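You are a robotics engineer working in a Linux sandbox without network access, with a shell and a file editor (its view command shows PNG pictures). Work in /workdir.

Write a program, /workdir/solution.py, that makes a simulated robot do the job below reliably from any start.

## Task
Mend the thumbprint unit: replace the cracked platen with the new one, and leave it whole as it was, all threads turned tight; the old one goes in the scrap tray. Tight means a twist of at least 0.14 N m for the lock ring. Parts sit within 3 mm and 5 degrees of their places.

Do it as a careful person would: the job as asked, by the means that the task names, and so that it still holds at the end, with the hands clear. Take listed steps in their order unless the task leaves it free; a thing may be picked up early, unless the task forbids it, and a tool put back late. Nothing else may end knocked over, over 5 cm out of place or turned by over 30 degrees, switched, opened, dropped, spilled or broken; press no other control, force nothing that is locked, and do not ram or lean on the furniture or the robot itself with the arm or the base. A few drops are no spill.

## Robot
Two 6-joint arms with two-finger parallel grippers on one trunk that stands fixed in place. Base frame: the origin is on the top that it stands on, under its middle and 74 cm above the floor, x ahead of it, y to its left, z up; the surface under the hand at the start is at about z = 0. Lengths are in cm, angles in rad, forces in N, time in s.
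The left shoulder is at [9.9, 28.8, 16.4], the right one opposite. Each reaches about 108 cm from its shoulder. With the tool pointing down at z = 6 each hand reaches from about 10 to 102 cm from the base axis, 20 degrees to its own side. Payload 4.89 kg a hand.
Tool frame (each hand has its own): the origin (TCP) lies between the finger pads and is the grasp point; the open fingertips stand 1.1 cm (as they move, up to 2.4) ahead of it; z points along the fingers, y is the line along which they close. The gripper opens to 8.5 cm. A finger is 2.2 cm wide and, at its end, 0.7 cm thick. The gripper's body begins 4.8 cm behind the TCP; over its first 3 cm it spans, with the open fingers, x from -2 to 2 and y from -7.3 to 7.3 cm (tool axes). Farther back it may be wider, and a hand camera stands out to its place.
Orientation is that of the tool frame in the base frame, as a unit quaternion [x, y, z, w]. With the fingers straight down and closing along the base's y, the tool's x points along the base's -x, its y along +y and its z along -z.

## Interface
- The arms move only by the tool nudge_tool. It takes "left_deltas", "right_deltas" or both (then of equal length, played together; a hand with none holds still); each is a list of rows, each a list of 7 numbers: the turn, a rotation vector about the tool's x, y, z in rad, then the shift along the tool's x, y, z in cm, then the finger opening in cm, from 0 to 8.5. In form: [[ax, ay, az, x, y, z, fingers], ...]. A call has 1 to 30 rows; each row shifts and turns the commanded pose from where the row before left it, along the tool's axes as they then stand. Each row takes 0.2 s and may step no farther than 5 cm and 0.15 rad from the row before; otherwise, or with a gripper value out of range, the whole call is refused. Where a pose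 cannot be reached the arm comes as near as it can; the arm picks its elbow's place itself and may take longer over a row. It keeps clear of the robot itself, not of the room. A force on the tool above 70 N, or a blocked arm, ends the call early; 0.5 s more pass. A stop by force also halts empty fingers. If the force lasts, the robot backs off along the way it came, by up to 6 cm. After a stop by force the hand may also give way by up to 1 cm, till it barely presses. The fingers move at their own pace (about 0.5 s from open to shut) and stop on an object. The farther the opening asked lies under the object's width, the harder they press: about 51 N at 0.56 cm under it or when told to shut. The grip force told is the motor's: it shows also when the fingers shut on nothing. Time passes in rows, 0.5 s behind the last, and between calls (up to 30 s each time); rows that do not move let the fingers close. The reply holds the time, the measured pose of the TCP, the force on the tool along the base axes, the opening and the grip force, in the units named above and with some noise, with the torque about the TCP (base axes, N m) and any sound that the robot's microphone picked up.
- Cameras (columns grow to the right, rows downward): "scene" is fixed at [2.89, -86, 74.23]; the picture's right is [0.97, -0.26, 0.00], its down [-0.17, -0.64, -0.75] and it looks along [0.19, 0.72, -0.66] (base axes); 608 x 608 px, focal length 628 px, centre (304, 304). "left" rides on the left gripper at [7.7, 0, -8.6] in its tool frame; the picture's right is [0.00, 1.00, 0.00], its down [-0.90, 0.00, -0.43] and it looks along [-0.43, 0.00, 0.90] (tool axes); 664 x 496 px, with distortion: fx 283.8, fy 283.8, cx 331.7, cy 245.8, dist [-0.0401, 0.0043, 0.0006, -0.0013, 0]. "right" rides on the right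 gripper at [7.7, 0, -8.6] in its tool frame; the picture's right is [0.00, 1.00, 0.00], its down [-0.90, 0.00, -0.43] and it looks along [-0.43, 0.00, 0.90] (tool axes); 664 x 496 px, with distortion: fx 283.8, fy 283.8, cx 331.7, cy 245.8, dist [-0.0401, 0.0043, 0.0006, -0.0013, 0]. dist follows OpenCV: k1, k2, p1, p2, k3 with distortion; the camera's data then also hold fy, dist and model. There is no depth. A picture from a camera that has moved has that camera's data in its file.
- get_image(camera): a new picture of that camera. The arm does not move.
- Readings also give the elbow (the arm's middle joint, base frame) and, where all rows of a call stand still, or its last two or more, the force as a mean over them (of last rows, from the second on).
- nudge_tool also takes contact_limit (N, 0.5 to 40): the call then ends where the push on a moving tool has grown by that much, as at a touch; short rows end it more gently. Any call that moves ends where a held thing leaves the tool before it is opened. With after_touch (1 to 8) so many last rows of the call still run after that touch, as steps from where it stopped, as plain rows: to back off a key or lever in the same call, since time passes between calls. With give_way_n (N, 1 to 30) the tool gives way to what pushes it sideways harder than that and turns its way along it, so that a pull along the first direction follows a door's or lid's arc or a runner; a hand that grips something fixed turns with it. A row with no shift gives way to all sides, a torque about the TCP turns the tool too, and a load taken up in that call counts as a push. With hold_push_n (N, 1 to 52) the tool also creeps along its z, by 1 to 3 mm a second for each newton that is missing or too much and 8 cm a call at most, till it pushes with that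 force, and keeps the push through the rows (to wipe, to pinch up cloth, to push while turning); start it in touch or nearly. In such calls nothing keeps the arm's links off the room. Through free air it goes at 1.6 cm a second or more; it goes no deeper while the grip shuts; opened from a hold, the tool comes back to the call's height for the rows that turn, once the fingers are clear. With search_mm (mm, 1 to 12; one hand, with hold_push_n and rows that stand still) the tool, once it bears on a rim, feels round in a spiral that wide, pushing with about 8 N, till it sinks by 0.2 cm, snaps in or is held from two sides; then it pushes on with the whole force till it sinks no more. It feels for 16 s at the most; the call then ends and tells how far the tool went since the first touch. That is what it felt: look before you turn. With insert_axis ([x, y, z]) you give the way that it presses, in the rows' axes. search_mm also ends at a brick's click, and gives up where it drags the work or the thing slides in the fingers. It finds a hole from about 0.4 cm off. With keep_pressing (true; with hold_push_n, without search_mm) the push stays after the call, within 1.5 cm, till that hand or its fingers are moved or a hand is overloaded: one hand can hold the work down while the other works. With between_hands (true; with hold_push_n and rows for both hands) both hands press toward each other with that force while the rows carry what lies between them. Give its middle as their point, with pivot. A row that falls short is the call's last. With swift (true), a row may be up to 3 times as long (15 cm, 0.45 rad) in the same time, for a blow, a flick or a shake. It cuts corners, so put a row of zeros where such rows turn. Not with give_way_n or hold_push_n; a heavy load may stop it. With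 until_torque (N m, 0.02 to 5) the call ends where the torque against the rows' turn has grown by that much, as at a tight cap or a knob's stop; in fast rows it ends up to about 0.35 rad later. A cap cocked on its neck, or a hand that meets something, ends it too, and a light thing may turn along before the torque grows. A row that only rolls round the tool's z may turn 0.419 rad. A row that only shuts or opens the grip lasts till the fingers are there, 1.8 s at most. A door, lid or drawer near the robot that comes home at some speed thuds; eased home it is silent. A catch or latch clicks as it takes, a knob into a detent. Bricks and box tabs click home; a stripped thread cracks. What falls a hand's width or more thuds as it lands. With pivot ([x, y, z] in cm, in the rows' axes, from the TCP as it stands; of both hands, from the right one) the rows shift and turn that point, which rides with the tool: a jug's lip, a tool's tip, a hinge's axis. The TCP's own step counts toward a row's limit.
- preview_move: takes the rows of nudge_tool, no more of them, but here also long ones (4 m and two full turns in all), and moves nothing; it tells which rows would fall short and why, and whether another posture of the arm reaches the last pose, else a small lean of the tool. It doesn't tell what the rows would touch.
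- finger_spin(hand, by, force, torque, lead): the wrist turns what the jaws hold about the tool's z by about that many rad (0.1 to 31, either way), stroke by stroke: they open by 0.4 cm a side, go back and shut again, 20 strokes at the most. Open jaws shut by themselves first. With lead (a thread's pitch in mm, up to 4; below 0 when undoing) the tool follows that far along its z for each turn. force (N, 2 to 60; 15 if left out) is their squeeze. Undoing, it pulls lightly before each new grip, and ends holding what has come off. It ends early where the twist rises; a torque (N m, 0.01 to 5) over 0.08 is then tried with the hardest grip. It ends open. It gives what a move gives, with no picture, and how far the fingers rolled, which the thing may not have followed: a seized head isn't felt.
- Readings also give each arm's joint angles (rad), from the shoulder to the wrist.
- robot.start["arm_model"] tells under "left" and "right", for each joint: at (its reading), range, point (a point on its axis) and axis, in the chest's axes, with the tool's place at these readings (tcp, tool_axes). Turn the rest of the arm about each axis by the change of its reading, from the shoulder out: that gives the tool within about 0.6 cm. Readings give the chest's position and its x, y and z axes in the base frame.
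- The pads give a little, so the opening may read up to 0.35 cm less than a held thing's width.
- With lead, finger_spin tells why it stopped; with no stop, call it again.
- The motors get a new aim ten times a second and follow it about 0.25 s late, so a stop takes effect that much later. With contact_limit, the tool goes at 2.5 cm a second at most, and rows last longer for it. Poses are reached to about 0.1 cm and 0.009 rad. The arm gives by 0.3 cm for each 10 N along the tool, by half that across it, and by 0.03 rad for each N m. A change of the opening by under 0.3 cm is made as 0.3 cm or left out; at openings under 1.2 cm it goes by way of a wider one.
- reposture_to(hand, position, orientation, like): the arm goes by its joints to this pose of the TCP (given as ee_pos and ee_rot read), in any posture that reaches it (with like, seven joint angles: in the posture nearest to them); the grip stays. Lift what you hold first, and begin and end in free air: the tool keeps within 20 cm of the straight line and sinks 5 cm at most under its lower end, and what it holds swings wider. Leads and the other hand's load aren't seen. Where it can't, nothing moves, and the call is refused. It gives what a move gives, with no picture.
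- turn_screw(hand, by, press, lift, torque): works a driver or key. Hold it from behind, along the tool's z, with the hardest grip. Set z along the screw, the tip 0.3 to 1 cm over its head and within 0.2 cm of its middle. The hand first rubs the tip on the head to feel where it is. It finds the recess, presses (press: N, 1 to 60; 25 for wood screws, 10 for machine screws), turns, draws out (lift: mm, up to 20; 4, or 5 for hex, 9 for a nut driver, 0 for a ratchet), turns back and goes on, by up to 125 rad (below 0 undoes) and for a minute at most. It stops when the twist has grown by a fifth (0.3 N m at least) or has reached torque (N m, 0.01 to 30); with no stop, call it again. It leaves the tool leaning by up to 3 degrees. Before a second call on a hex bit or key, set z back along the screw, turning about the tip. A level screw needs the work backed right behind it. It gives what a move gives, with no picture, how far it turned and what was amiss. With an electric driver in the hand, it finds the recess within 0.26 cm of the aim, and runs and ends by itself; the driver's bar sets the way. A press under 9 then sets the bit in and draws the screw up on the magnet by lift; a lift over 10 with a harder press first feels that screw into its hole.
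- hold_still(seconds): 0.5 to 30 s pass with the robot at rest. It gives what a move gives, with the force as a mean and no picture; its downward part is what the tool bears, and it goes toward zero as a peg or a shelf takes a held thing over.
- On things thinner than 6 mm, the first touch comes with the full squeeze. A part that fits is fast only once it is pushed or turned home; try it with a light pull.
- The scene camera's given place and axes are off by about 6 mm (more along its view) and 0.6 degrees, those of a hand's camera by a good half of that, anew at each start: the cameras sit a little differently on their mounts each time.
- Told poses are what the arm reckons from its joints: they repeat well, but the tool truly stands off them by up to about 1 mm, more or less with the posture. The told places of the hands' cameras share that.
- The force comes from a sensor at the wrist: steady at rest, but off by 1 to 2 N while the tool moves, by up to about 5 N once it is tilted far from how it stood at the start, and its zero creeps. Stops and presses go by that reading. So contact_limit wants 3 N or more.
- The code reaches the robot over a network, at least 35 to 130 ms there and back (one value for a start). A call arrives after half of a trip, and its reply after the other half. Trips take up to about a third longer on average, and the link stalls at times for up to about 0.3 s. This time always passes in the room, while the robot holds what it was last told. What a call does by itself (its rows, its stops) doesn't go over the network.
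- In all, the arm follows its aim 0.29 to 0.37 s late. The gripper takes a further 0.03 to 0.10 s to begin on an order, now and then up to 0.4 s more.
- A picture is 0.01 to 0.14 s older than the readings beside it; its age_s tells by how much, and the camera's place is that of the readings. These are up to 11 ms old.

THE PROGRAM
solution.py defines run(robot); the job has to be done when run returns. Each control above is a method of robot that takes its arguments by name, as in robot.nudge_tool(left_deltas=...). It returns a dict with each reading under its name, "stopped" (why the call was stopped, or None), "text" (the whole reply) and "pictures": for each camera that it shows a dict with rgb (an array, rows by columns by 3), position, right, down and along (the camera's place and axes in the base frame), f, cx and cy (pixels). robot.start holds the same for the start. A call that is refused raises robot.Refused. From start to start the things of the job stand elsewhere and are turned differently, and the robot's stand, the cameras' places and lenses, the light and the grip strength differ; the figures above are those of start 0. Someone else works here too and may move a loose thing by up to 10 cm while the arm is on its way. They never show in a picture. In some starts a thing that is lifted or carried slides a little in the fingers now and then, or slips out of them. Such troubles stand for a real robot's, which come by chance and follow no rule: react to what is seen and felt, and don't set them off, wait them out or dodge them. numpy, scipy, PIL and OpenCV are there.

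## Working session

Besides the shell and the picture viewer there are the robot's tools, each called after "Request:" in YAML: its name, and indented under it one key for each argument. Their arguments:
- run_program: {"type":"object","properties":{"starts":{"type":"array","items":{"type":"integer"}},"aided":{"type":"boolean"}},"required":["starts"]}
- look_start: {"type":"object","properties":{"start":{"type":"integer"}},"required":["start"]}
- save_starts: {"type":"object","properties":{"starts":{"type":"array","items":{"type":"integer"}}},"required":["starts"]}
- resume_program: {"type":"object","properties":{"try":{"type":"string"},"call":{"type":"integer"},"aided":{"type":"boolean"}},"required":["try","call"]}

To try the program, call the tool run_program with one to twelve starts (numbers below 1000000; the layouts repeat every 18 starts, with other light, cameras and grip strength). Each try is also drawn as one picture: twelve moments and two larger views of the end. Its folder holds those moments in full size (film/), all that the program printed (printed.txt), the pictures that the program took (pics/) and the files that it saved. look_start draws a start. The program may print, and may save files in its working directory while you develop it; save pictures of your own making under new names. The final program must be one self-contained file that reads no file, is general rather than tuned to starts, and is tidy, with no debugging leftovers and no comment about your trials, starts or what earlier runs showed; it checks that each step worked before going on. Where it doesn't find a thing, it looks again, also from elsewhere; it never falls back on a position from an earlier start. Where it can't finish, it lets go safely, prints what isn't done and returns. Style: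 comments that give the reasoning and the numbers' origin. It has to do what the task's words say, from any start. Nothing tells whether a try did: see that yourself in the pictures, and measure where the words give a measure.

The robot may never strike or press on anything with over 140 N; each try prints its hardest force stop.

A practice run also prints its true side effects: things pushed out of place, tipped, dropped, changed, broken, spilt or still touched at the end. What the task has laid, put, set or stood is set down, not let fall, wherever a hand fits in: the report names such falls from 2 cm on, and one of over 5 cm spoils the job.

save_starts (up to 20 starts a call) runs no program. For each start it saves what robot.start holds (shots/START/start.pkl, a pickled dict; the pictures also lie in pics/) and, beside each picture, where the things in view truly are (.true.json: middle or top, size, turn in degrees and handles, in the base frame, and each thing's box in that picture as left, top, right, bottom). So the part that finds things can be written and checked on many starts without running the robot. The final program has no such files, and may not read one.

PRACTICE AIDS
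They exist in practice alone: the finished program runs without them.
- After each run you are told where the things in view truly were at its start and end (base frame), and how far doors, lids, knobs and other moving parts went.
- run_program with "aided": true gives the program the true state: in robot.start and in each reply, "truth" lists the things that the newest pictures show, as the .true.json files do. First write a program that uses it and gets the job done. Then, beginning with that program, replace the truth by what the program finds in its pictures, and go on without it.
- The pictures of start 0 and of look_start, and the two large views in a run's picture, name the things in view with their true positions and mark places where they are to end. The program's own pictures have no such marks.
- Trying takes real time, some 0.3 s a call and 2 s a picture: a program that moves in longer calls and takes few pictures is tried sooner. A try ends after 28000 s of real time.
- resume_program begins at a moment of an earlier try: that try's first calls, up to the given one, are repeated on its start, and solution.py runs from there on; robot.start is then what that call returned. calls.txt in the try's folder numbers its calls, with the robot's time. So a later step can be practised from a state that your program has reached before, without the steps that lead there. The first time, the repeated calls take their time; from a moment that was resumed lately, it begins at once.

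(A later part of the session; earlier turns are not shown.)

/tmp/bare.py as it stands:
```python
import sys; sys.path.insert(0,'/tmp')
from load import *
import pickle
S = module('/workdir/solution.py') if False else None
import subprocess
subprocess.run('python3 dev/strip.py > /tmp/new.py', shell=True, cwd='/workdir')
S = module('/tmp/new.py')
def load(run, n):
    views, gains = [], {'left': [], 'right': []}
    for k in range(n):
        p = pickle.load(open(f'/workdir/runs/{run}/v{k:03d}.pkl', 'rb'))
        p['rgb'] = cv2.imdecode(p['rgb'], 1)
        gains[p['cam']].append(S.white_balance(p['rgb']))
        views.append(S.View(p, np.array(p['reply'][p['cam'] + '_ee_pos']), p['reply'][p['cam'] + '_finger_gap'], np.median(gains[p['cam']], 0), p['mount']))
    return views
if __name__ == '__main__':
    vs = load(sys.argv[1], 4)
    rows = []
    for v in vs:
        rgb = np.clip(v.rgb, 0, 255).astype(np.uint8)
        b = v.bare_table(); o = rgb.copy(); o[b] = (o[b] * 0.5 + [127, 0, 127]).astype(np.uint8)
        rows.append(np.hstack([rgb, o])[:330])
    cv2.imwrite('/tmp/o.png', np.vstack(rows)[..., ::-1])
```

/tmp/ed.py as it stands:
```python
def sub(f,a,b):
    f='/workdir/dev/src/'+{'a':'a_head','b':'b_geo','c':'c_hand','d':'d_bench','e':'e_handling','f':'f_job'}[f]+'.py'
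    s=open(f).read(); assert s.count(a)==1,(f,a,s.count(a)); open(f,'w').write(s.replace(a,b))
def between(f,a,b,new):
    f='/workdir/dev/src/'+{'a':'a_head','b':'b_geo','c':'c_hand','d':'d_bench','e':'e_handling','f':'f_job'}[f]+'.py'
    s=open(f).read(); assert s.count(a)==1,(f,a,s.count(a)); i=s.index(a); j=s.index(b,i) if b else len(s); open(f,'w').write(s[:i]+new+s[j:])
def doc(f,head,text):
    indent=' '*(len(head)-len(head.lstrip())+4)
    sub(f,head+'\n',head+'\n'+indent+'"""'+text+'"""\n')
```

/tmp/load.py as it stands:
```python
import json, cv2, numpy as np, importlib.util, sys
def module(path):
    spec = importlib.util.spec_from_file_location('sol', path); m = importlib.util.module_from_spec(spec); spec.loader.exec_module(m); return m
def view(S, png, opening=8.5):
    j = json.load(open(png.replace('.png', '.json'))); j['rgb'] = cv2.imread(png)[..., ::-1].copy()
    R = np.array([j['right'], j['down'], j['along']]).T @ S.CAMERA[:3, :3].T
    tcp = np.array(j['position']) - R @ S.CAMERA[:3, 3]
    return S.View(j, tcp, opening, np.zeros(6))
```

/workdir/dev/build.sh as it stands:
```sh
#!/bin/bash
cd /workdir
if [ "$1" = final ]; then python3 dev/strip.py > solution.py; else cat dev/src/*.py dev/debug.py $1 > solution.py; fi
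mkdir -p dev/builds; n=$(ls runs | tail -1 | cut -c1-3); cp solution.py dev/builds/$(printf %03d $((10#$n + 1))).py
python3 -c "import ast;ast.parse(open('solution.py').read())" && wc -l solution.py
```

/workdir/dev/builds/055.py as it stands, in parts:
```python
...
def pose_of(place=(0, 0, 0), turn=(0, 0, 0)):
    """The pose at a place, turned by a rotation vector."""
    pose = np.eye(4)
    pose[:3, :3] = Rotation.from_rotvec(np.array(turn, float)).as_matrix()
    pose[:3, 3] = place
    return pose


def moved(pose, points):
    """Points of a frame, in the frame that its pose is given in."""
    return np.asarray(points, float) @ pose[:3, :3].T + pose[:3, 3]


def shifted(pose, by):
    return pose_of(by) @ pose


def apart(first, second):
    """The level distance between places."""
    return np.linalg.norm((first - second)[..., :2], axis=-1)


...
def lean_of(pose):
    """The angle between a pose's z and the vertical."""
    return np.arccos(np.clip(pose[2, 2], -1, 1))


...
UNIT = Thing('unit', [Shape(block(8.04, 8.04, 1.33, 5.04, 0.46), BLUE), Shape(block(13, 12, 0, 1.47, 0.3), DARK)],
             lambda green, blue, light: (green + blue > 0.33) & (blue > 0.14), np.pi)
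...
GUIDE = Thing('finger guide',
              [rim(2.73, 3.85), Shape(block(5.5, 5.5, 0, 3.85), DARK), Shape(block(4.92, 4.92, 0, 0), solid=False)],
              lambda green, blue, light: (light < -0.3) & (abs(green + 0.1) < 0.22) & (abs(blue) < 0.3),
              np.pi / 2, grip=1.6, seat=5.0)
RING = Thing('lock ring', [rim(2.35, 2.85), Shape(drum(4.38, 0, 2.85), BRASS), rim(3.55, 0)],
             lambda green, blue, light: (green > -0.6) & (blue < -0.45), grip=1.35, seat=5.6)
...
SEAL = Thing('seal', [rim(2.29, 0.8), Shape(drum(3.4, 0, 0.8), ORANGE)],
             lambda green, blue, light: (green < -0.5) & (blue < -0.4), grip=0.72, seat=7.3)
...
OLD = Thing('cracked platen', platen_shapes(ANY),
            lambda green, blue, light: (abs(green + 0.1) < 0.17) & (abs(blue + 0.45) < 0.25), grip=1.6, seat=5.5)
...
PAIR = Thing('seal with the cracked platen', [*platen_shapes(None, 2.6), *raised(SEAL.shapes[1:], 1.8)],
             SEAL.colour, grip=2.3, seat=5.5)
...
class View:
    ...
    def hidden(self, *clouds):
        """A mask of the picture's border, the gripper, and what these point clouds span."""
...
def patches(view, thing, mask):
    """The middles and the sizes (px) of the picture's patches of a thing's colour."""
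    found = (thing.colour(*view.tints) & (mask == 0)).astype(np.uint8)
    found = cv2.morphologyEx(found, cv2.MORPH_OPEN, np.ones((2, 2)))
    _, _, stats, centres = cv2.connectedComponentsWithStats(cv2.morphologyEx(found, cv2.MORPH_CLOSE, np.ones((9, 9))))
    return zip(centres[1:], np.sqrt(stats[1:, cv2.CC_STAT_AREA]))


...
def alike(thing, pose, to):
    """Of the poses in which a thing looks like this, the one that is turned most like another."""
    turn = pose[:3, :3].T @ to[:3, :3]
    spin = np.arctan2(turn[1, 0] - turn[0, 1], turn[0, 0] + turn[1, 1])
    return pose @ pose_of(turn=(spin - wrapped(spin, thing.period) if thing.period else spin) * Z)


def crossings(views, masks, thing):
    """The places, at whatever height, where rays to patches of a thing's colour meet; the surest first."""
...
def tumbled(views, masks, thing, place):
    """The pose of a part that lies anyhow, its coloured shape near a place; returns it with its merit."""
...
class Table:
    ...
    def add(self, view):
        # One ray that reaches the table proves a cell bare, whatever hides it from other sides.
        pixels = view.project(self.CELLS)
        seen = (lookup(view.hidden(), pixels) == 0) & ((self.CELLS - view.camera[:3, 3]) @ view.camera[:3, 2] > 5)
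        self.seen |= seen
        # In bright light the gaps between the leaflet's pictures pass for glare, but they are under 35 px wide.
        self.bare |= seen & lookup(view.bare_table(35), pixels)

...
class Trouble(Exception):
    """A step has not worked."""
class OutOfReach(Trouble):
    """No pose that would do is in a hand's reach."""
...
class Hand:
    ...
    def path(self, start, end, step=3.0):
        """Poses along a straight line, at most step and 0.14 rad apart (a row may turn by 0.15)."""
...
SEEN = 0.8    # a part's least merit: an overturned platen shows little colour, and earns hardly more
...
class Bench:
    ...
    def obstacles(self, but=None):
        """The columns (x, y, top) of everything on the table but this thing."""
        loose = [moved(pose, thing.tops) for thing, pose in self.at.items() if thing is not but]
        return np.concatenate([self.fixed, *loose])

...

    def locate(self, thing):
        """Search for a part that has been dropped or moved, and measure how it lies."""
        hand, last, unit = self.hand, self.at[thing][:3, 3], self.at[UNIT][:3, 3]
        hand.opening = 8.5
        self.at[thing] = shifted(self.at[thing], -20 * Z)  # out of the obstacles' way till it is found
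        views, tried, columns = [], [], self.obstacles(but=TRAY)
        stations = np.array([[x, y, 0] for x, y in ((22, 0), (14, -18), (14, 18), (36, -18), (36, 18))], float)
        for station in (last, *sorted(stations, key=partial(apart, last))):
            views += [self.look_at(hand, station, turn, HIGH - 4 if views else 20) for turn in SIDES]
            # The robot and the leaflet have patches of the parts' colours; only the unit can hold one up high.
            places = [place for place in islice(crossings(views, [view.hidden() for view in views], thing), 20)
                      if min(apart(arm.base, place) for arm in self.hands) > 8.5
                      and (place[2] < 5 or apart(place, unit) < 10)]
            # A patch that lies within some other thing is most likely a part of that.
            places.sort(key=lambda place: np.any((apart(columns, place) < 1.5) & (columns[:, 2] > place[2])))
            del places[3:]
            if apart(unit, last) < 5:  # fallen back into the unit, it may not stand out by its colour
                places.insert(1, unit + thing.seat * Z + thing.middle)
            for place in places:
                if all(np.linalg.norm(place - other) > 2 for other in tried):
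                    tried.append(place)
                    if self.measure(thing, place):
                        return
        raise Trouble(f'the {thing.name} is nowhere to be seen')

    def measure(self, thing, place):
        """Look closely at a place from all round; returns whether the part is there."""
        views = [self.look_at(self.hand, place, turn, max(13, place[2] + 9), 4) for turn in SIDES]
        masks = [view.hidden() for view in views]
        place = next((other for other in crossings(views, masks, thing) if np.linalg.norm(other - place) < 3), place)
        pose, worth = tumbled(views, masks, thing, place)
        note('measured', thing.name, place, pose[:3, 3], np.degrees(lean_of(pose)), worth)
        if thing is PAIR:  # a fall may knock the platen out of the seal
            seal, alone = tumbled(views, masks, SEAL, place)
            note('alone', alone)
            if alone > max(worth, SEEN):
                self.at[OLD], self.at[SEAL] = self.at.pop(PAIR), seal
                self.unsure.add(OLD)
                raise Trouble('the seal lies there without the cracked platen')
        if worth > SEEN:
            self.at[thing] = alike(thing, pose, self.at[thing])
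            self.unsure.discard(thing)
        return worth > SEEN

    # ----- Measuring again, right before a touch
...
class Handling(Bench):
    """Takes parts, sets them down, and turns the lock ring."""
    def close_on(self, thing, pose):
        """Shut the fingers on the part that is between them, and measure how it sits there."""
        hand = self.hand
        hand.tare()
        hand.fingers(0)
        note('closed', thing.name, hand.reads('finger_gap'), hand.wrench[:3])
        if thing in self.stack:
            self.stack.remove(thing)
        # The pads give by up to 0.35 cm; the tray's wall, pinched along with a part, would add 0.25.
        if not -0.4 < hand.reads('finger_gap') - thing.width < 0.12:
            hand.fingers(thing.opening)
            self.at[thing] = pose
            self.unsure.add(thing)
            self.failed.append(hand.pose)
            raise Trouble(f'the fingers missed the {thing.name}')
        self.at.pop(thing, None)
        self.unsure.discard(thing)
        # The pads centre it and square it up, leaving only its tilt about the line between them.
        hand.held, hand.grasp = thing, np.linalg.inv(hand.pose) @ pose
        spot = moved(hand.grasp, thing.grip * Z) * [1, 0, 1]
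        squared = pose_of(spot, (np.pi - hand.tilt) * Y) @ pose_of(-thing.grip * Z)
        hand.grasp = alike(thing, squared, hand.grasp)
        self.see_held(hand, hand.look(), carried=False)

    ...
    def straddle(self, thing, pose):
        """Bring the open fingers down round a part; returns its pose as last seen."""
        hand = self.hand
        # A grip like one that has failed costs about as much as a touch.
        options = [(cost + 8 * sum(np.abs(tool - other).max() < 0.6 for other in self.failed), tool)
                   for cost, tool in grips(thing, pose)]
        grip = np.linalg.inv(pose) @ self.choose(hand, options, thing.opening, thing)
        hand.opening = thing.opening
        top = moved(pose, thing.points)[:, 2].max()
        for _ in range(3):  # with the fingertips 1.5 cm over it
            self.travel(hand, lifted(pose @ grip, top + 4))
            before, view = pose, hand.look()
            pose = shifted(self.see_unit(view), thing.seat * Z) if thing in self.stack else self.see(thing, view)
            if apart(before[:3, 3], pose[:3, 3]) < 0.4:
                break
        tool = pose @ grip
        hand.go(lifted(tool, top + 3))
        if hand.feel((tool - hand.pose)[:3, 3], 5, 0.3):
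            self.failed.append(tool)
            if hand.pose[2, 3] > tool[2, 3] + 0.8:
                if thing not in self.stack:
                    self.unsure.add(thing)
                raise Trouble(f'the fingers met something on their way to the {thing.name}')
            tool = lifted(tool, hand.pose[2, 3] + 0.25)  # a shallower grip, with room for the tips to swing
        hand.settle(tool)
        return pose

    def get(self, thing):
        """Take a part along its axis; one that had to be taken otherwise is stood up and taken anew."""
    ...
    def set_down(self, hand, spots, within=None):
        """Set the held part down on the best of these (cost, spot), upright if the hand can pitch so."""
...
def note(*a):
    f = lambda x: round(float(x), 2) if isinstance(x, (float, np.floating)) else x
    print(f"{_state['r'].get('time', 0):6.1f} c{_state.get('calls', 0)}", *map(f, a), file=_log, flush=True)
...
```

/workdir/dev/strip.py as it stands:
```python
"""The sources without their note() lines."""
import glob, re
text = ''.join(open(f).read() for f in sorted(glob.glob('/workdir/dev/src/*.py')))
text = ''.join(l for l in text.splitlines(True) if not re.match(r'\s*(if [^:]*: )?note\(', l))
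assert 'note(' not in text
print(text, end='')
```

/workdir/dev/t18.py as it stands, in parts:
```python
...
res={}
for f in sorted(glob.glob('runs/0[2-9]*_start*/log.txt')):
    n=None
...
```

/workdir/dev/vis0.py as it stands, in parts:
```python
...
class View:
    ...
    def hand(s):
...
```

```bash
cd /workdir; cat > /tmp/t304.py <<'E'
import sys; sys.path.insert(0,'/tmp')
from bare import *
from itertools import islice
vs = load('055_start304', 43)
def show(ks, name):
    tiles=[]
    for k in ks:
        v=vs[k]; rgb=np.clip(v.rgb,0,255).astype(np.uint8)
        m=S.GUIDE.colour(*v.tints)&(v.hidden()==0)
        o=rgb.copy(); o[m]=(o[m]*0.4+[150,0,150]).astype(np.uint8)
        for c,s in S.patches(v,S.GUIDE,v.hidden()):
            if s>4: cv2.circle(o,tuple(int(x) for x in c),3,(255,255,0),-1)
        tiles.append(np.hstack([rgb,o])[:380])
    cv2.imwrite(name,np.vstack(tiles)[...,::-1])
show([27,28,29,30],'/tmp/o.png')
for ks in ([27,28,29,30],list(range(27,35))):
    V=[vs[k] for k in ks]
    print([np.round(p,1).tolist() for p in islice(S.crossings(V,[v.hidden() for v in V],S.GUIDE),20)])
show([39,40,41,42],'/tmp/o2.png')
E
python3 /tmp/t304.py
```

```text
[[45.5, -47.8, 6.6]]
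[[49.6, -26.1, 6.3], [53.5, -21.8, 11.5], [53.1, -29.4, 11.7], [50.4, -27.1, 0.4], [50.9, -39.1, 5.6], [45.5, -47.8, 6.6], [49.6, -26.0, 3.0], [49.9, -36.7, 8.9]]
```

View /tmp/o.png

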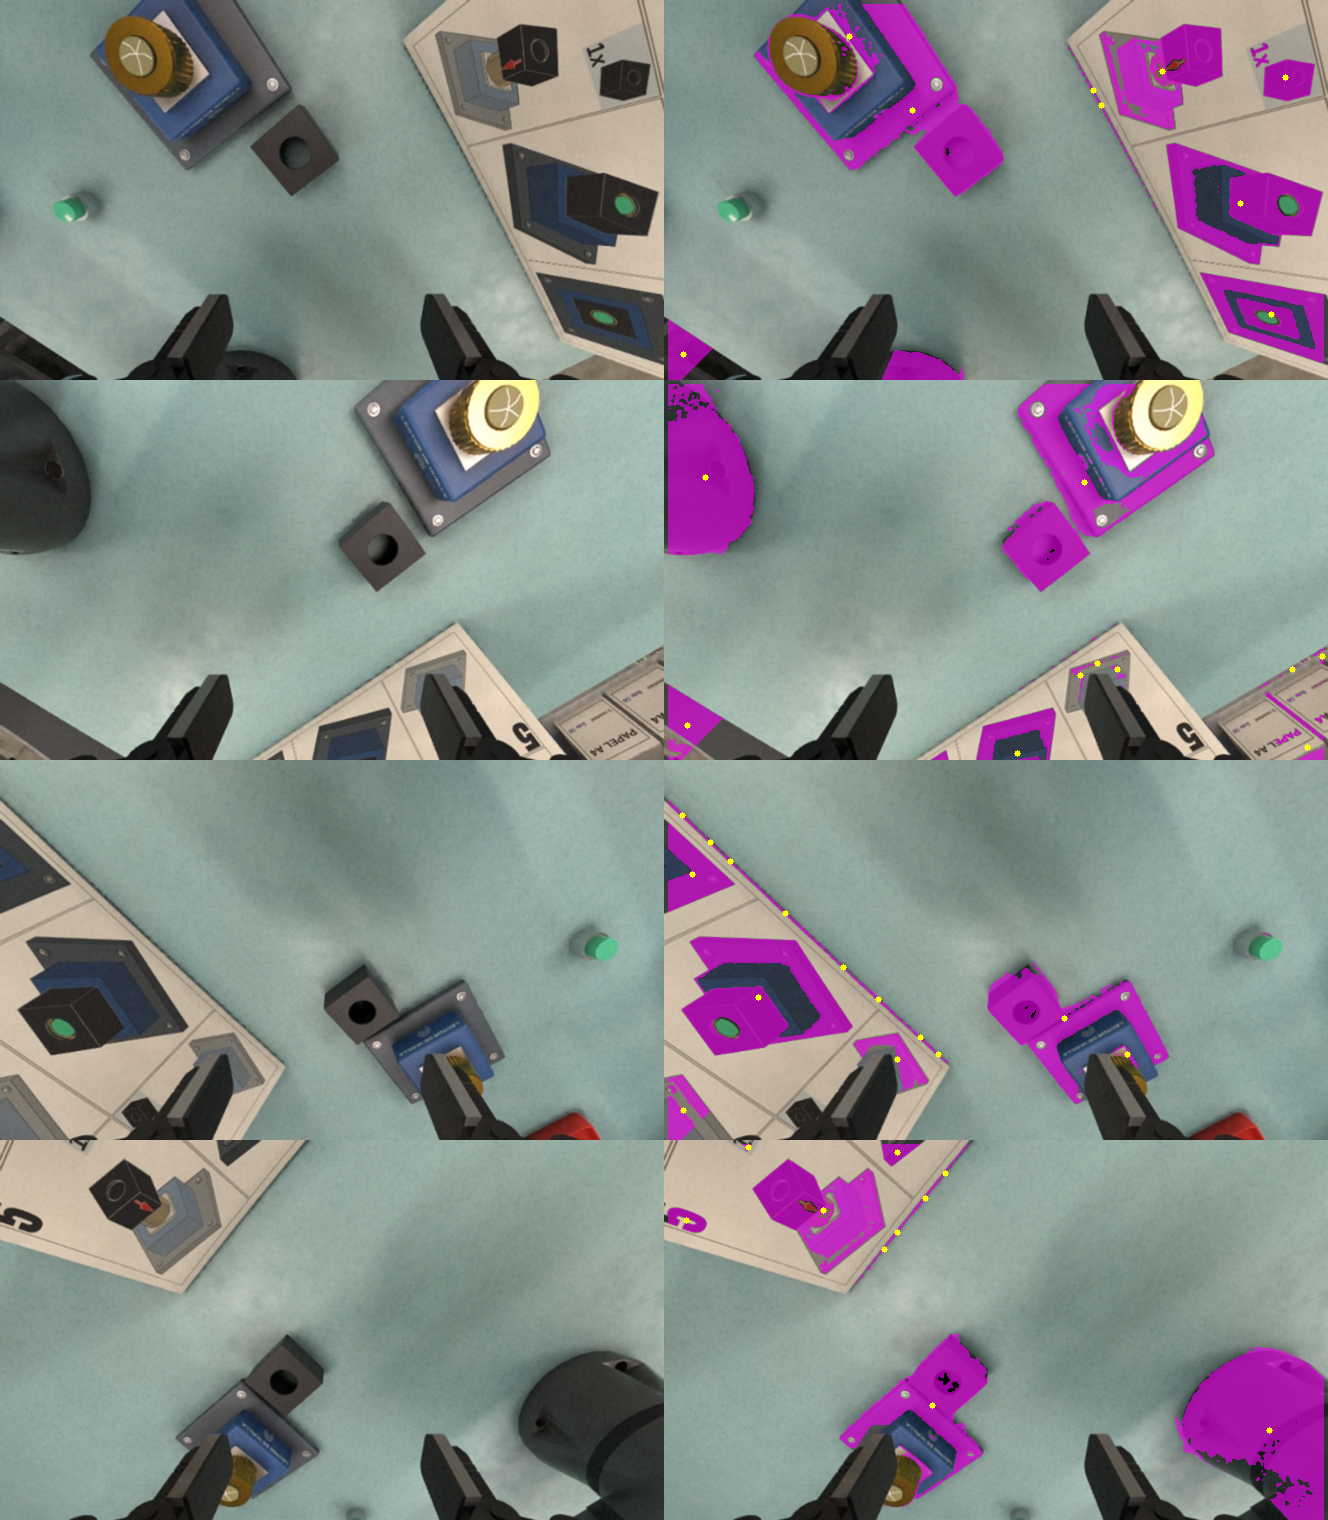

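View /tmp/o2.png

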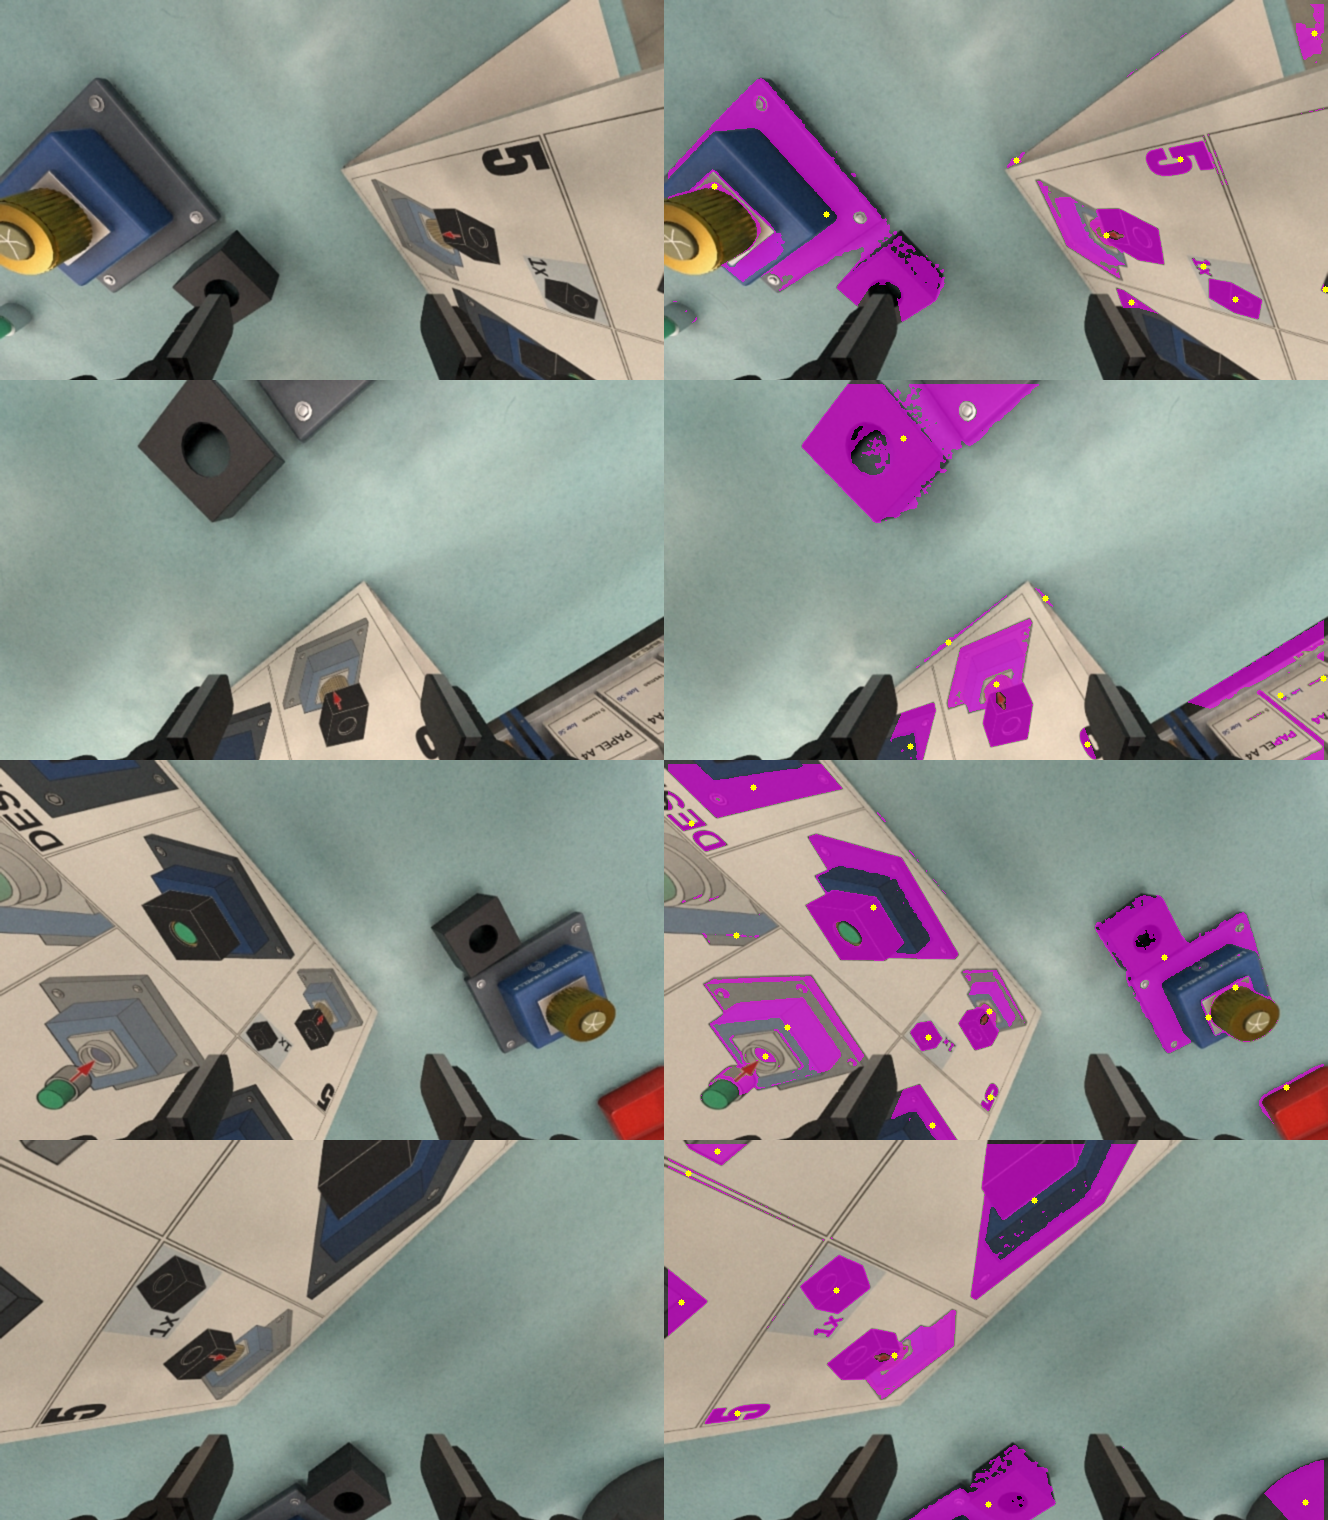

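```bash
cd /workdir; grep -h -H "measured" runs/0[345]*/log.txt | awk '{ $2=""; $3=""; print }' | sed 's/runs\///; s/\/log.txt//' | awk '{print $NF, $0}' | sort -n | cut -c1-170 | head -70; echo; grep -h "measured" runs/0[345]*/log.txt | wc -l; echo; grep -H " see " runs/05[345]*/log.txt | grep -v "see unit" | sed 's/\[[^]]*\]$//' | awk '{print $NF, $0}' | sort -n | head -20 | cut -c1-150
```

```text
-0.45 053_start180:   measured finger guide [18.02 25.23 1.28] [19.71 25.29 2.51] 172.15 -0.45
-0.27 051_start169:   measured seal with the cracked platen [15.52 12.98 -0.66] [14.4 13.63 -0.06] 71.88 -0.27
one 031_start0:   STOP stopped in row 17 (right hand): the held thing left the tool; the commanded pose is now the measured one
one 031_start10:   STOP stopped in row 5 (left hand): the held thing left the tool; the commanded pose is now the measured one
one 031_start11:   STOP stopped in row 6 (right hand): the held thing left the tool; the commanded pose is now the measured one
one 031_start4:   STOP stopped in row 6 (right hand): the held thing left the tool; the commanded pose is now the measured one
one 032_start104:   STOP stopped in row 6 (right hand): the held thing left the tool; the commanded pose is now the measured one
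one 032_start107:   STOP stopped in row 20 (right hand): the held thing left the tool; the commanded pose is now the measured one
one 033_start113:   STOP stopped in row 1 (right hand): the force on the tool passed its limit at 70 N (the readings are from after the stop); the commanded pose is now t
one 033_start114:   STOP stopped in row 8 (left hand): the held thing left the tool; the commanded pose is now the measured one
one 033_start115:2710.7   stopped in row 6 (right hand): the held thing left the tool; the commanded pose is now the measured one
one 033_start116:   STOP stopped in row 6 (right hand): the held thing left the tool; the commanded pose is now the measured one
one 033_start120:1438.1   stopped in row 6 (left hand): the held thing left the tool; the commanded pose is now the measured one
one 033_start122:1377.3   stopped in row 6 (right hand): the held thing left the tool; the commanded pose is now the measured one
one 034_start124:   STOP stopped in row 3 (right hand): the held thing left the tool; the commanded pose is now the measured one
one 034_start132:   STOP stopped in row 1 (right hand): the held thing left the tool; the commanded pose is now the measured one
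one 034_start133:   STOP stopped in row 6 (right hand): the held thing left the tool; the commanded pose is now the measured one
one 034_start134:   STOP stopped in row 17 (right hand): the held thing left the tool; the commanded pose is now the measured one
one 035_start136:   STOP stopped in row 6 (left hand): the held thing left the tool; the commanded pose is now the measured one
one 035_start137:   STOP stopped in row 6 (right hand): the held thing left the tool; the commanded pose is now the measured one
one 035_start139:   STOP stopped in row 21 (right hand): the held thing left the tool; the commanded pose is now the measured one
one 035_start140:   STOP stopped in row 15 (right hand): the held thing left the tool; the commanded pose is now the measured one
one 035_start140:   STOP stopped in row 6 (right hand): the held thing left the tool; the commanded pose is now the measured one
one 035_start144:   STOP stopped in row 6 (right hand): the held thing left the tool; the commanded pose is now the measured one
one 035_start144:   STOP stopped in row 7 (right hand): the held thing left the tool; the commanded pose is now the measured one
one 036_start158:2761.3   stopped in row 6 (right hand): the held thing left the tool; the commanded pose is now the measured one
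one 051_start169:   STOP stopped in row 10 (right hand): the held thing left the tool; the commanded pose is now the measured one
one 051_start169:   STOP stopped in row 8 (right hand): the held thing left the tool; the commanded pose is now the measured one
one 051_start169:1541.0   stopped in row 6 (right hand): the held thing left the tool; the commanded pose is now the measured one
one 051_start170:   STOP stopped in row 6 (right hand): the held thing left the tool; the commanded pose is now the measured one
one 051_start176:   STOP stopped in row 6 (right hand): the held thing left the tool; the commanded pose is now the measured one
one 051_start177:   STOP stopped in row 1 (right hand): the held thing left the tool; the commanded pose is now the measured one
one 051_start177:   STOP stopped in row 2 (right hand): the force on the tool passed its limit at 70 N (the readings are from after the stop); the commanded pose is now t
one 053_start183:   STOP stopped in row 6 (right hand): the held thing left the tool; the commanded pose is now the measured one
one 053_start185:   STOP stopped in row 6 (right hand): the held thing left the tool; the commanded pose is now the measured one
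one 053_start187:   STOP stopped in row 6 (right hand): the held thing left the tool; the commanded pose is now the measured one
one 053_start188:   STOP stopped in row 6 (right hand): the held thing left the tool; the commanded pose is now the measured one
one 053_start233:   STOP stopped in row 10 (right hand): the held thing left the tool; the commanded pose is now the measured one
one 053_start233:   STOP stopped in row 6 (right hand): the held thing left the tool; the commanded pose is now the measured one
one 054_start180:   STOP stopped in row 6 (right hand): the held thing left the tool; the commanded pose is now the measured one
one 054_start192:   STOP stopped in row 6 (right hand): the held thing left the tool; the commanded pose is now the measured one
one 054_start192:   STOP stopped in row 7 (right hand): the held thing left the tool; the commanded pose is now the measured one
one 054_start194:   STOP stopped in row 6 (right hand): the held thing left the tool; the commanded pose is now the measured one
one 054_start198:   STOP stopped in row 5 (right hand): the held thing left the tool; the commanded pose is now the measured one
one 054_start198:   STOP stopped in row 6 (right hand): the held thing left the tool; the commanded pose is now the measured one
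one 055_start195:   STOP stopped in row 7 (right hand): the held thing left the tool; the commanded pose is now the measured one
one 055_start301:   STOP stopped in row 4 (right hand): the held thing left the tool; the commanded pose is now the measured one
one 055_start302:   STOP stopped in row 9 (right hand): the held thing left the tool; the commanded pose is now the measured one
one 055_start304:   STOP stopped in row 10 (right hand): the held thing left the tool; the commanded pose is now the measured one
one 055_start306:   STOP stopped in row 6 (right hand): the held thing left the tool; the commanded pose is now the measured one
one 055_start307:   STOP stopped in row 5 (right hand): the held thing left the tool; the commanded pose is now the measured one
one 055_start309:   STOP stopped in row 18 (right hand): the held thing left the tool; the commanded pose is now the measured one
0.07 032_start105:   measured finger guide [ 27.1 -28.1 2.5] [ 27.06 -27.58 2.52] 63.94 0.07
0.14 033_start118:   measured cracked platen [28.73 16.06 4.09] [30.71 19.69 4.7 ] 83.88 0.14
0.14 055_start304:   measured finger guide [ 50.36 -27.14 0.37] [ 48.37 -27.96 1.26] 90.07 0.14
0.15 033_start118:1424.9   cracked platen [28.59 16.03 3.8 ] [29.94 14.63 7.31] 162.92 0.15
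0.17 033_start114:1993.5   cracked platen [ 74.83 -10.24 3.4 ] [ 76.65 -10.47 2.19] 84.46 0.17
0.17 033_start118:   measured cracked platen [29.03 16.69 3.47] [29.82 20.19 1.66] 63.53 0.17
0.18 033_start118:1112.6   cracked platen [29.03 16.49 3.62] [29.82 15.12 6.78] 157.47 0.18
0.2 033_start118:1554.9   cracked platen [-17.48 18.42 2.26] [-21.13 20.38 3.01] 88.08 0.2
0.21 033_start114:2036.9   cracked platen [ 73.55 -14.96 0.53] [ 74.49 -14.15 4.27] 175.44 0.21
0.21 033_start119:1899.9   cracked platen [ 49.6 -14.31 -0.71] [ 47.39 -11.66 -1.58] 90.66 0.21
0.22 034_start125:   measured cracked platen [26.79 -1.08 10.72] [23.62 0.47 9.73] 71.61 0.22
0.23 033_start118:   measured cracked platen [28.43 17.19 4.7 ] [31.07 19.93 2.65] 49.93 0.23
0.23 033_start119:1168.1   finger guide [27.41 12.28 1.23] [28.54 11.81 1.41] 64.51 0.23
0.23 033_start119:4053.5   cracked platen [ 51.48 -13.57 -0.43] [ 48.09 -10.83 -0.91] 87.63 0.23
0.23 051_start169:   measured seal with the cracked platen [18.57 21.24 0.43] [17.94 18. 1.37] 95.14 0.23
0.24 033_start119:   measured finger guide [ 65.67 -14.17 4.19] [ 66.44 -12.71 3.8 ] 41.54 0.24
0.24 033_start119:3050.0   cracked platen [ 49.65 -14.2 -0.61] [ 48.16 -10.33 0.72] 99.18 0.24
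0.25 034_start125:4452.1   seal [31.23 31.72 -0.68] [32.24 31.1 -0.34] 45.12 0.25

460

0.04 runs/055_start306/log.txt: 481.0 c373 see lock ring [  6.69 -14.18] -19.53 0.04 
0.09 runs/054_start193/log.txt: 471.1 c348 see lock ring [36.89  0.97] 39.11 0.09 
0.09 runs/055_start302/log.txt: 467.2 c368 see new platen [ 27.82 -10.75] 0.87 0.09 
0.12 runs/054_start189/log.txt: 313.4 c232 see new platen [ 19.49 -26.95] 0.0 0.12 
0.13 runs/055_start307/log.txt: 383.7 c291 see new platen [ 36.08 -17.74] -0.26 0.13 
0.16 runs/053_start187/log.txt: 319.8 c224 see new platen [28.87 -4.01] 0.74 0.16 
0.38 runs/053_start184/log.txt: 694.5 c582 see finger guide [39.   -4.82] 120.45 0.38 
0.61 runs/055_start304/log.txt: 170.1 c129 see finger guide [ 34.44 -26.82] 178.44 0.61 
1.12 runs/054_start197/log.txt: 710.7 c570 see lock ring [19.22  3.46] 62.76 1.12 
1.15 runs/054_start190/log.txt: 468.6 c361 see seal [15.14 15.15] 110.81 1.15 
1.17 runs/053_start186/log.txt: 815.7 c626 see lock ring [28.71 -5.1 ] 86.51 1.17 
1.17 runs/054_start190/log.txt: 788.6 c615 see lock ring [15.17 15.13] 113.26 1.17 
1.18 runs/053_start179/log.txt: 447.1 c363 see seal [19.15  3.41] 62.86 1.18 
1.18 runs/055_start199/log.txt: 761.8 c570 see lock ring [23.93 -4.47] 147.5 1.18 
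1.19 runs/053_start182/log.txt: 490.0 c374 see seal [22.22 -5.32] 82.24 1.19 
1.19 runs/055_start200/log.txt: 453.3 c367 see seal [22.14 -5.22] 81.89 1.19 
1.19 runs/055_start303/log.txt: 470.6 c379 see seal [22.39  0.36] 166.92 1.19 
1.19 runs/055_start307/log.txt: 597.0 c477 see seal [23.93 -4.54] 145.52 1.19 
1.2 runs/053_start181/log.txt: 756.8 c595 see lock ring [23.91 -4.51] 146.38 1.2 
1.2 runs/053_start183/log.txt: 447.8 c357 see seal [24.94 -8.9 ] 44.17 1.2 
```

```bash
cd /workdir; cat dev/debug.py; cat dev/inj3.py; cat dev/sum.sh; cat dev/inj.py | head -80
```

```text
# ===== development hooks =====
import pickle, traceback
np.set_printoptions(precision=2, suppress=True, linewidth=250)
_log = open('log.txt', 'w'); _n = [0]; _state = {}
def note(*a):
    f = lambda x: round(float(x), 2) if isinstance(x, (float, np.floating)) else x
    print(f"{_state['r'].get('time', 0):6.1f} c{_state.get('calls', 0)}", *map(f, a), file=_log, flush=True)
def _look(self):
    got = self.robot.get_image(camera=self.side); picture = got['pictures'][self.side]
    pic = dict(picture); pic['truth'] = got.get('truth'); pic['cam'] = self.side; pic['mount'] = self.mount.copy()
    pic['reply'] = {k: v for k, v in self.readings.items() if k not in ('pictures', 'arm_model', 'truth')}
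    pic['held'] = self.held and self.held.name; pic['grasp'] = self.grasp
    pic['rgb'] = cv2.imencode('.png', pic['rgb'])[1]
    pickle.dump(pic, open(f'v{_n[0]:03d}.pkl', 'wb'))
    t = {x['name']: x for x in got.get('truth') or []}
    note(f'  v{_n[0]:03d}', self.side[0], self.pose[:3, 3], round(self.heading(self.pose), 2), ' '.join(
        f"{k.split()[-1][:4] if k != 'cracked platen' else 'old'}{x['centre'][0]},{x['centre'][1]},{x['foot_top_z'][0]}" + (f"/t{x['tilt']}" if x['tilt'] else '') + (f"/y{x['yaw']:.0f}" if k in ('thumbprint unit', 'finger guide') else '')
        for k, x in t.items() if 'centre' in x and k not in ('leaflet',)))
    _n[0] += 1
    self.gains.append(white_balance(picture['rgb']))
    return View(picture, self.reads('ee_pos'), float(self.reads('finger_gap')), np.median(self.gains, axis=0), self.mount)
Hand.look = _look
class _Spy:
    def __init__(s, robot): s._r = robot; s.start = robot.start; s.Refused = robot.Refused
    def __getattr__(s, name):
        def call(**kw):
            _state['calls'] = _state.get('calls', 0) + 1
            got = getattr(s._r, name)(**kw)
            if got.get('stopped') and not (kw.get('contact_limit') and 'changed by' in got['stopped']): note('   STOP', got['stopped'][:200])
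            for k in got:
                if 'sound' in k or 'heard' in k: note('   SOUND', k, got[k], got.get('right_force'), got.get('left_force'))
                if 'fall short' in k: note('   SHORT', k, str(got[k])[:200])
            return got
        return call
_init = Hand.__init__
def _hinit(self, robot, side, readings): _init(self, robot, side, readings); _state['r'] = readings
Hand.__init__ = _hinit
import sys
_hit = set()
def _line(code, n):
    if code.co_filename.endswith('solution.py'): _hit.add(n)
    return sys.monitoring.DISABLE
sys.monitoring.use_tool_id(1, 'cov'); sys.monitoring.register_callback(1, sys.monitoring.events.LINE, _line); sys.monitoring.set_events(1, sys.monitoring.events.LINE)
_run = run
def run(robot):
    try: _run(_Spy(robot))
    except Exception as e:
        note('CRASH', traceback.format_exc()); print('CRASH', repr(e))
    open('cov.txt', 'w').write(' '.join(map(str, sorted(_hit))))
    print('time', _state['r']['time'], 'calls', _state['calls'], 'pics', _n[0])

# ===== practice: worse cameras than any seen so far =====
import random
_rng = random.Random(random.SystemRandom().randrange(10 ** 6))
_bad = {side: dict(r=round(np.exp(_rng.choice((-1, 1)) * _rng.uniform(0.06, 0.14)), 2), b=round(np.exp(_rng.choice((-1, 1)) * _rng.uniform(0.06, 0.14)), 2),
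                   gain=_rng.choice((0.6, 0.7, 1.0, 1.25, 1.35)), blur=_rng.choice((0, 0.7, 1.0)), noise=_rng.choice((0, 3, 5))) for side in ('left', 'right')}
print('cameras', {k: tuple(map(float, v.values())) for k, v in _bad.items()})
_get = _Spy.__getattr__
def _degraded(s, name):
    call = _get(s, name)
    if name != 'get_image': return call
    def worse(**kw):
        got = call(**kw); p = got['pictures'][kw['camera']]; b = _bad[kw['camera']]
        rgb = p['rgb'].astype(np.float32) * np.float32([b['r'], 1, b['b']]) * b['gain']
        if b['blur']: rgb = cv2.GaussianBlur(rgb, (0, 0), b['blur'])
        p['rgb'] = np.clip(rgb + np.random.normal(0, b['noise'] + 1e-6, rgb.shape), 0, 255).astype(np.uint8)
        return got
    return worse
_Spy.__getattr__ = _degraded
#!/bin/bash
for r in /workdir/runs/$1_start*; do echo "$(basename $r): $(grep 'lowered' $r/log.txt | awk '{printf "%s", $4=="new"?"P":$4=="seal"?"S":$4=="lock"?"R":"G"}') | $(grep 'felt' $r/log.txt | awk '{printf "%s ", $NF}')| $(grep ' home ' $r/log.txt | awk '{printf "%s ", $NF}')| $(grep twist $r/log.txt | tail -1 | awk '{print $5}') | pulls $(grep -c ' pull ' $r/log.txt) | $(grep SOUND $r/log.txt | awk '{printf "%s ", $5}')"; done

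# ===== practice: let a carried part go at random moments =====
import random
_seed = random.SystemRandom().randrange(10 ** 6); _rng = random.Random(_seed); _drops = [0]
_go = Hand.go
def _dropping_go(self, *targets, step=3.0):
    for target in targets:
        far = np.linalg.norm((target - self.pose)[:3, 3])
        if self.held and far > 3 and _drops[0] < 2 and _rng.random() < (0.06 if self.held is OLD else 0.08):
            way = self.path(self.pose, target, 2.0)
            self.play(self.rows(way[:_rng.randrange(1, len(way)) + 1]))
            _drops[0] += 1
            note('INJECT drop', self.held.name, self.pose[:3, 3], _seed); print('drop', self.held.name, np.round(self.pose[:3, 3]))
            self.robot.nudge_tool(**{f'{self.side}_deltas': [[0] * 6 + [self.held.width + 1.2]] * 3})
            self.play([STILL] * 3)
        _go(self, target, step=step)
Hand.go = _dropping_go
```

```bash
cd /workdir; cat > /tmp/meas.py <<'E'
import glob,re,numpy as np
key={'finger guide':'guid','lock ring':'ring','seal':'seal','new platen':'plat','cracked platen':'old','seal with the cracked platen':'old'}
rows=[]
for f in sorted(glob.glob('/workdir/runs/0[345]*/log.txt')):
    truth={}
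    for l in open(f):
        if re.search(r' v\d+ [lr] ',l):
            for k,x,y,z in re.findall(r' (guid|ring|seal|plat|old)(-?[\d.]+),(-?[\d.]+),(-?[\d.]+)',l): truth[k]=np.array([x,y,z],float)
        m=re.search(r'measured ([a-z ]+) \[(.*?)\] \[(.*?)\] (\S+) (\S+)$',l)
        if m:
            p=np.array(m[3].split(),float); t=truth.get(key[m[1]])
            d=np.linalg.norm((p-t)[:2]) if t is not None else 99
            rows.append((m[1],float(m[5]),round(d,1),p.tolist(),float(m[4]),f.split('/')[3]))
for n in key:
    r=[x for x in rows if x[0]==n]
    true=sorted(x[1] for x in r if x[2]<3.5); false=sorted((x for x in r if x[2]>=3.5),key=lambda x:-x[1])
    print(n,len(true),'true:',true[:22]); print('   false',len(false))
    for x in false[:6]: print('     ',x[1:])
E
python3 /tmp/meas.py
```

```text
finger guide 28 true: [0.34, 0.4, 0.42, 0.42, 0.43, 0.44, 0.45, 0.45, 0.45, 0.46, 0.46, 0.48, 1.56, 1.58, 1.61, 1.68, 1.7, 1.74, 1.74, 1.75, 1.75, 1.76]
   false 19
      (1.44, np.float64(18.6), [39.85, -30.02, 0.03], 0.54, '033_start119')
      (0.87, np.float64(15.3), [48.77, -27.44, 5.23], 109.03, '055_start304')
      (0.55, np.float64(4.8), [32.13, -18.1, -0.79], 38.99, '033_start119')
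      (0.55, np.float64(4.8), [29.18, -17.44, -0.29], 63.89, '033_start119')
      (0.54, np.float64(29.8), [15.7, 13.12, 5.94], 88.03, '033_start118')
      (0.5, np.float64(4.6), [34.47, -16.92, -1.42], 39.28, '033_start119')
lock ring 42 true: [1.44, 1.5, 1.52, 1.53, 1.54, 1.55, 1.55, 1.56, 1.57, 1.57, 1.58, 1.58, 1.61, 1.65, 1.71, 1.73, 1.73, 1.73, 1.74, 1.75, 1.75, 1.76]
   false 4
      (1.8, np.float64(11.9), [20.65, -9.57, 2.92], 179.92, '034_start131')
      (1.77, np.float64(19.2), [5.16, -13.76, 2.91], 179.8, '034_start128')
      (1.7, np.float64(13.4), [37.84, -12.3, 2.91], 179.51, '036_start150')
      (0.47, np.float64(17.3), [28.18, -5.04, 7.72], 158.96, '036_start150')
seal 25 true: [0.6, 0.6, 0.61, 0.61, 0.62, 0.63, 0.64, 1.41, 1.45, 1.46, 1.47, 1.48, 1.49, 1.5, 1.5, 1.5, 1.51, 1.51, 1.52, 1.52, 1.53, 1.53]
   false 35
      (1.69, np.float64(23.3), [11.55, -12.06, 1.73], 89.77, '033_start113')
      (1.68, np.float64(7.4), [28.2, -2.94, 1.73], 90.03, '033_start113')
      (0.46, np.float64(26.4), [31.6, 29.62, 1.82], 90.84, '034_start125')
      (0.45, np.float64(26.2), [32.41, 29.56, 1.61], 91.5, '034_start125')
      (0.43, np.float64(25.1), [35.67, 28.69, 3.01], 63.09, '034_start125')
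      (0.42, np.float64(26.5), [27.73, 28.74, 1.85], 69.96, '034_start125')
new platen 19 true: [1.67, 1.71, 1.71, 1.72, 1.74, 1.75, 1.77, 1.77, 1.77, 1.77, 1.78, 1.78, 1.78, 1.78, 1.79, 1.8, 1.82, 1.83, 1.84]
   false 0
cracked platen 18 true: [0.8, 0.81, 0.81, 0.82, 0.82, 1.0, 1.01, 1.08, 1.16, 1.17, 1.25, 1.3, 1.54, 1.59, 1.62, 1.68, 1.75, 1.75]
   false 172
      (1.06, np.float64(24.6), [9.03, 20.56, 3.07], 177.88, '033_start113')
      (0.97, np.float64(24.6), [9.0, 20.56, 3.1], 177.94, '033_start113')
      (0.97, np.float64(24.6), [8.98, 20.54, 3.11], 176.98, '033_start113')
      (0.9, np.float64(24.7), [8.97, 20.58, 3.07], 177.77, '033_start113')
      (0.69, np.float64(9.3), [31.99, -4.7, 1.01], 41.91, '034_start125')
      (0.68, np.float64(9.1), [32.07, -4.61, 1.02], 42.94, '034_start125')
seal with the cracked platen 35 true: [0.98, 1.4, 1.4, 1.42, 1.44, 1.45, 1.47, 1.49, 1.5, 1.5, 1.52, 1.53, 1.54, 1.55, 1.55, 1.56, 1.57, 1.58, 1.59, 1.59, 1.59, 1.6]
   false 13
      (1.4, np.float64(18.9), [27.03, -5.82, -1.8], 3.73, '033_start120')
      (1.34, np.float64(9.5), [7.39, -5.89, 3.11], 179.94, '051_start169')
      (1.31, np.float64(12.3), [28.17, 3.87, -1.84], 3.01, '033_start114')
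      (0.5, np.float64(33.4), [44.31, 6.55, -1.83], 3.12, '036_start148')
      (0.47, np.float64(6.7), [28.47, -1.58, -1.8], 2.06, '036_start152')
      (0.41, np.float64(34.9), [17.77, 19.82, 1.53], 68.21, '051_start169')
```

```bash
cd /workdir; cat > /tmp/e56.py <<'E'
import sys; sys.path.insert(0,'/tmp')
from ed import *
sub('d',"""            places = [place for place in islice(crossings(views, [view.hidden() for view in views], thing), 20)
""","""            places = [place for place in islice(self.clues(thing, views), 20)
""")
sub('d',"""    def locate(self, thing):
""","""    def clues(self, thing, views, on_unit=False):
        \"\"\"Where these views show a part's colour. Beside the unit, the guide would merge with the dark base plate.\"\"\"
        plate = [moved(self.at[UNIT], UNIT.shapes[1].points)] if thing is GUIDE and not on_unit else []
        return crossings(views, [view.hidden(*plate) for view in views], thing)

    def locate(self, thing):
""")
sub('d',"""        masks = [view.hidden() for view in views]
        place = next((other for other in crossings(views, masks, thing) if np.linalg.norm(other - place) < 3), place)
""","""        masks, on_unit = [view.hidden() for view in views], apart(place, self.at[UNIT][:3, 3]) < 5
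        place = next((other for other in self.clues(thing, views, on_unit) if np.linalg.norm(other - place) < 3), place)
""")
sub('d',"""        if worth > SEEN:
            self.at[thing] = alike(thing, pose, self.at[thing])
            self.unsure.discard(thing)
        return worth > SEEN
""","""        # From all round a coloured part earns 1.4 or more, and its picture on the leaflet up to 0.9.
        if worth < (SEEN if thing in (OLD, PAIR) else 1.1):
            return False
        self.at[thing] = alike(thing, pose, self.at[thing])
        self.unsure.discard(thing)
        return True
""")
sub('e',"""        hand = self.hand
        # A grip like one that has failed costs about as much as a touch.
""","""        hand = self.hand
        if thing not in self.stack:
            self.unsure.add(thing)  # if it cannot be taken, it is to be measured afresh
        # A grip like one that has failed costs about as much as a touch.
""")
sub('e',"""                if thing not in self.stack:
                    self.unsure.add(thing)
                raise Trouble(f'the fingers met""","""                raise Trouble(f'the fingers met""")
E
python3 /tmp/e56.py
cat > /tmp/t304b.py <<'E'
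import sys; sys.path.insert(0,'/tmp')
from bare import *
from itertools import islice
vs = load('055_start304', 43)
unit=S.pose_of((31.73,-10.64,0),np.radians(174.7)*S.Z)
plate=S.moved(unit,S.UNIT.shapes[1].points)
for ks in ([27,28,29,30],list(range(27,35)),[31,32,33,34]):
    V=[vs[k] for k in ks]
    c=[np.round(p,1) for p in islice(S.crossings(V,[v.hidden(plate) for v in V],S.GUIDE),20)]
    print([x.tolist() for x in c])
V=[vs[k] for k in (27,28,29,30)]
p,w=S.tumbled(V,[v.hidden() for v in V],S.GUIDE,next(S.crossings(V,[v.hidden(plate) for v in V],S.GUIDE)))
print(p[:3,3],np.degrees(S.lean_of(p)),w)
E
python3 /tmp/t304b.py
cat > dev/inj4.py <<'E'

# ===== practice: park parts right beside other things, and then forget where =====
import random
_rng = random.Random(random.SystemRandom().randrange(10 ** 6)); _done = set()
_park = Handling.park
def _tight_park(self, hand):
    thing = hand.held
    if thing in _done or thing not in (GUIDE, RING, SEAL) or _rng.random() < 0.25 * (thing is not GUIDE):
        return _park(self, hand)
    _done.add(thing)
    cells = self.table.CELLS
    room = cv2.distanceTransform(self.table.bare.astype(np.uint8), cv2.DIST_L2, 5)
    kind = _rng.choice(['unit', 'unit', 'other', 'fixed'])
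    def dist(cols): return np.min(apart(cells[:, :, None], cols[None, None]), axis=2)
    d = {'unit': dist(moved(self.at[UNIT], UNIT.tops)), 'other': dist(self.obstacles(but=UNIT)[len(self.fixed):]), 'fixed': dist(self.fixed[::2])}
    gap = thing.radius + _rng.uniform(0.3, 1.2)
    ok = (abs(d[kind] - gap) < 0.5) & (np.minimum(np.minimum(d['unit'], d['other']), d['fixed']) > gap - 0.5) & (room > 1.5) & (abs(apart(cells, hand.base) - 45) < 22)
    spots = [(0, s) for s in _rng.sample(list(cells[ok]), min(3, ok.sum()))]
    try:
        if not spots: raise OutOfReach(hand)
        self.set_down(hand, spots)
    except OutOfReach:
        note('INJECT none', kind); return _park(self, hand)
    a = _rng.uniform(0, 6.28)
    for _ in range(50):
        a = _rng.uniform(0, 6.28); off = _rng.uniform(4, 9) * np.array([np.cos(a), np.sin(a), 0])
        p = self.at[thing][:3, 3] + off; i, j = int(p[0] + 15), int(p[1] + 60)
        if room[i, j] > 4.5 and d['unit'][i, j] > 5 and d['other'][i, j] > 5: break
    else: off = 0 * off
    note('INJECT beside', kind, thing.name, self.at[thing][:3, 3], off); print('beside', kind, thing.name, np.round(self.at[thing][:2, 3]))
    self.at[thing] = shifted(self.at[thing], off)
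    _true[thing] = shifted(self.at[thing], -off)
_true = {}
Handling.park = _tight_park
E
dev/build.sh; awk 'length>120' dev/src/*.py
```

```text
[[34.5, -21.1, 1.3], [45.5, -47.8, 6.6]]
[[34.6, -21.2, 1.7], [49.6, -26.1, 6.3], [53.5, -21.8, 11.5], [53.1, -29.4, 11.7], [50.4, -27.1, 0.4], [50.9, -39.1, 5.6], [45.5, -47.8, 6.6], [49.6, -26.0, 3.0], [49.9, -36.7, 8.9]]
[[49.8, -26.0, 6.3], [34.6, -21.2, 2.5], [53.4, -21.8, 11.8], [53.1, -29.4, 11.8], [49.9, -36.7, 8.9]]
[ 34.56976612 -21.29136425  -0.08056582] 0.9058576800276287 1.7363678606327406
1678 solution.py
```

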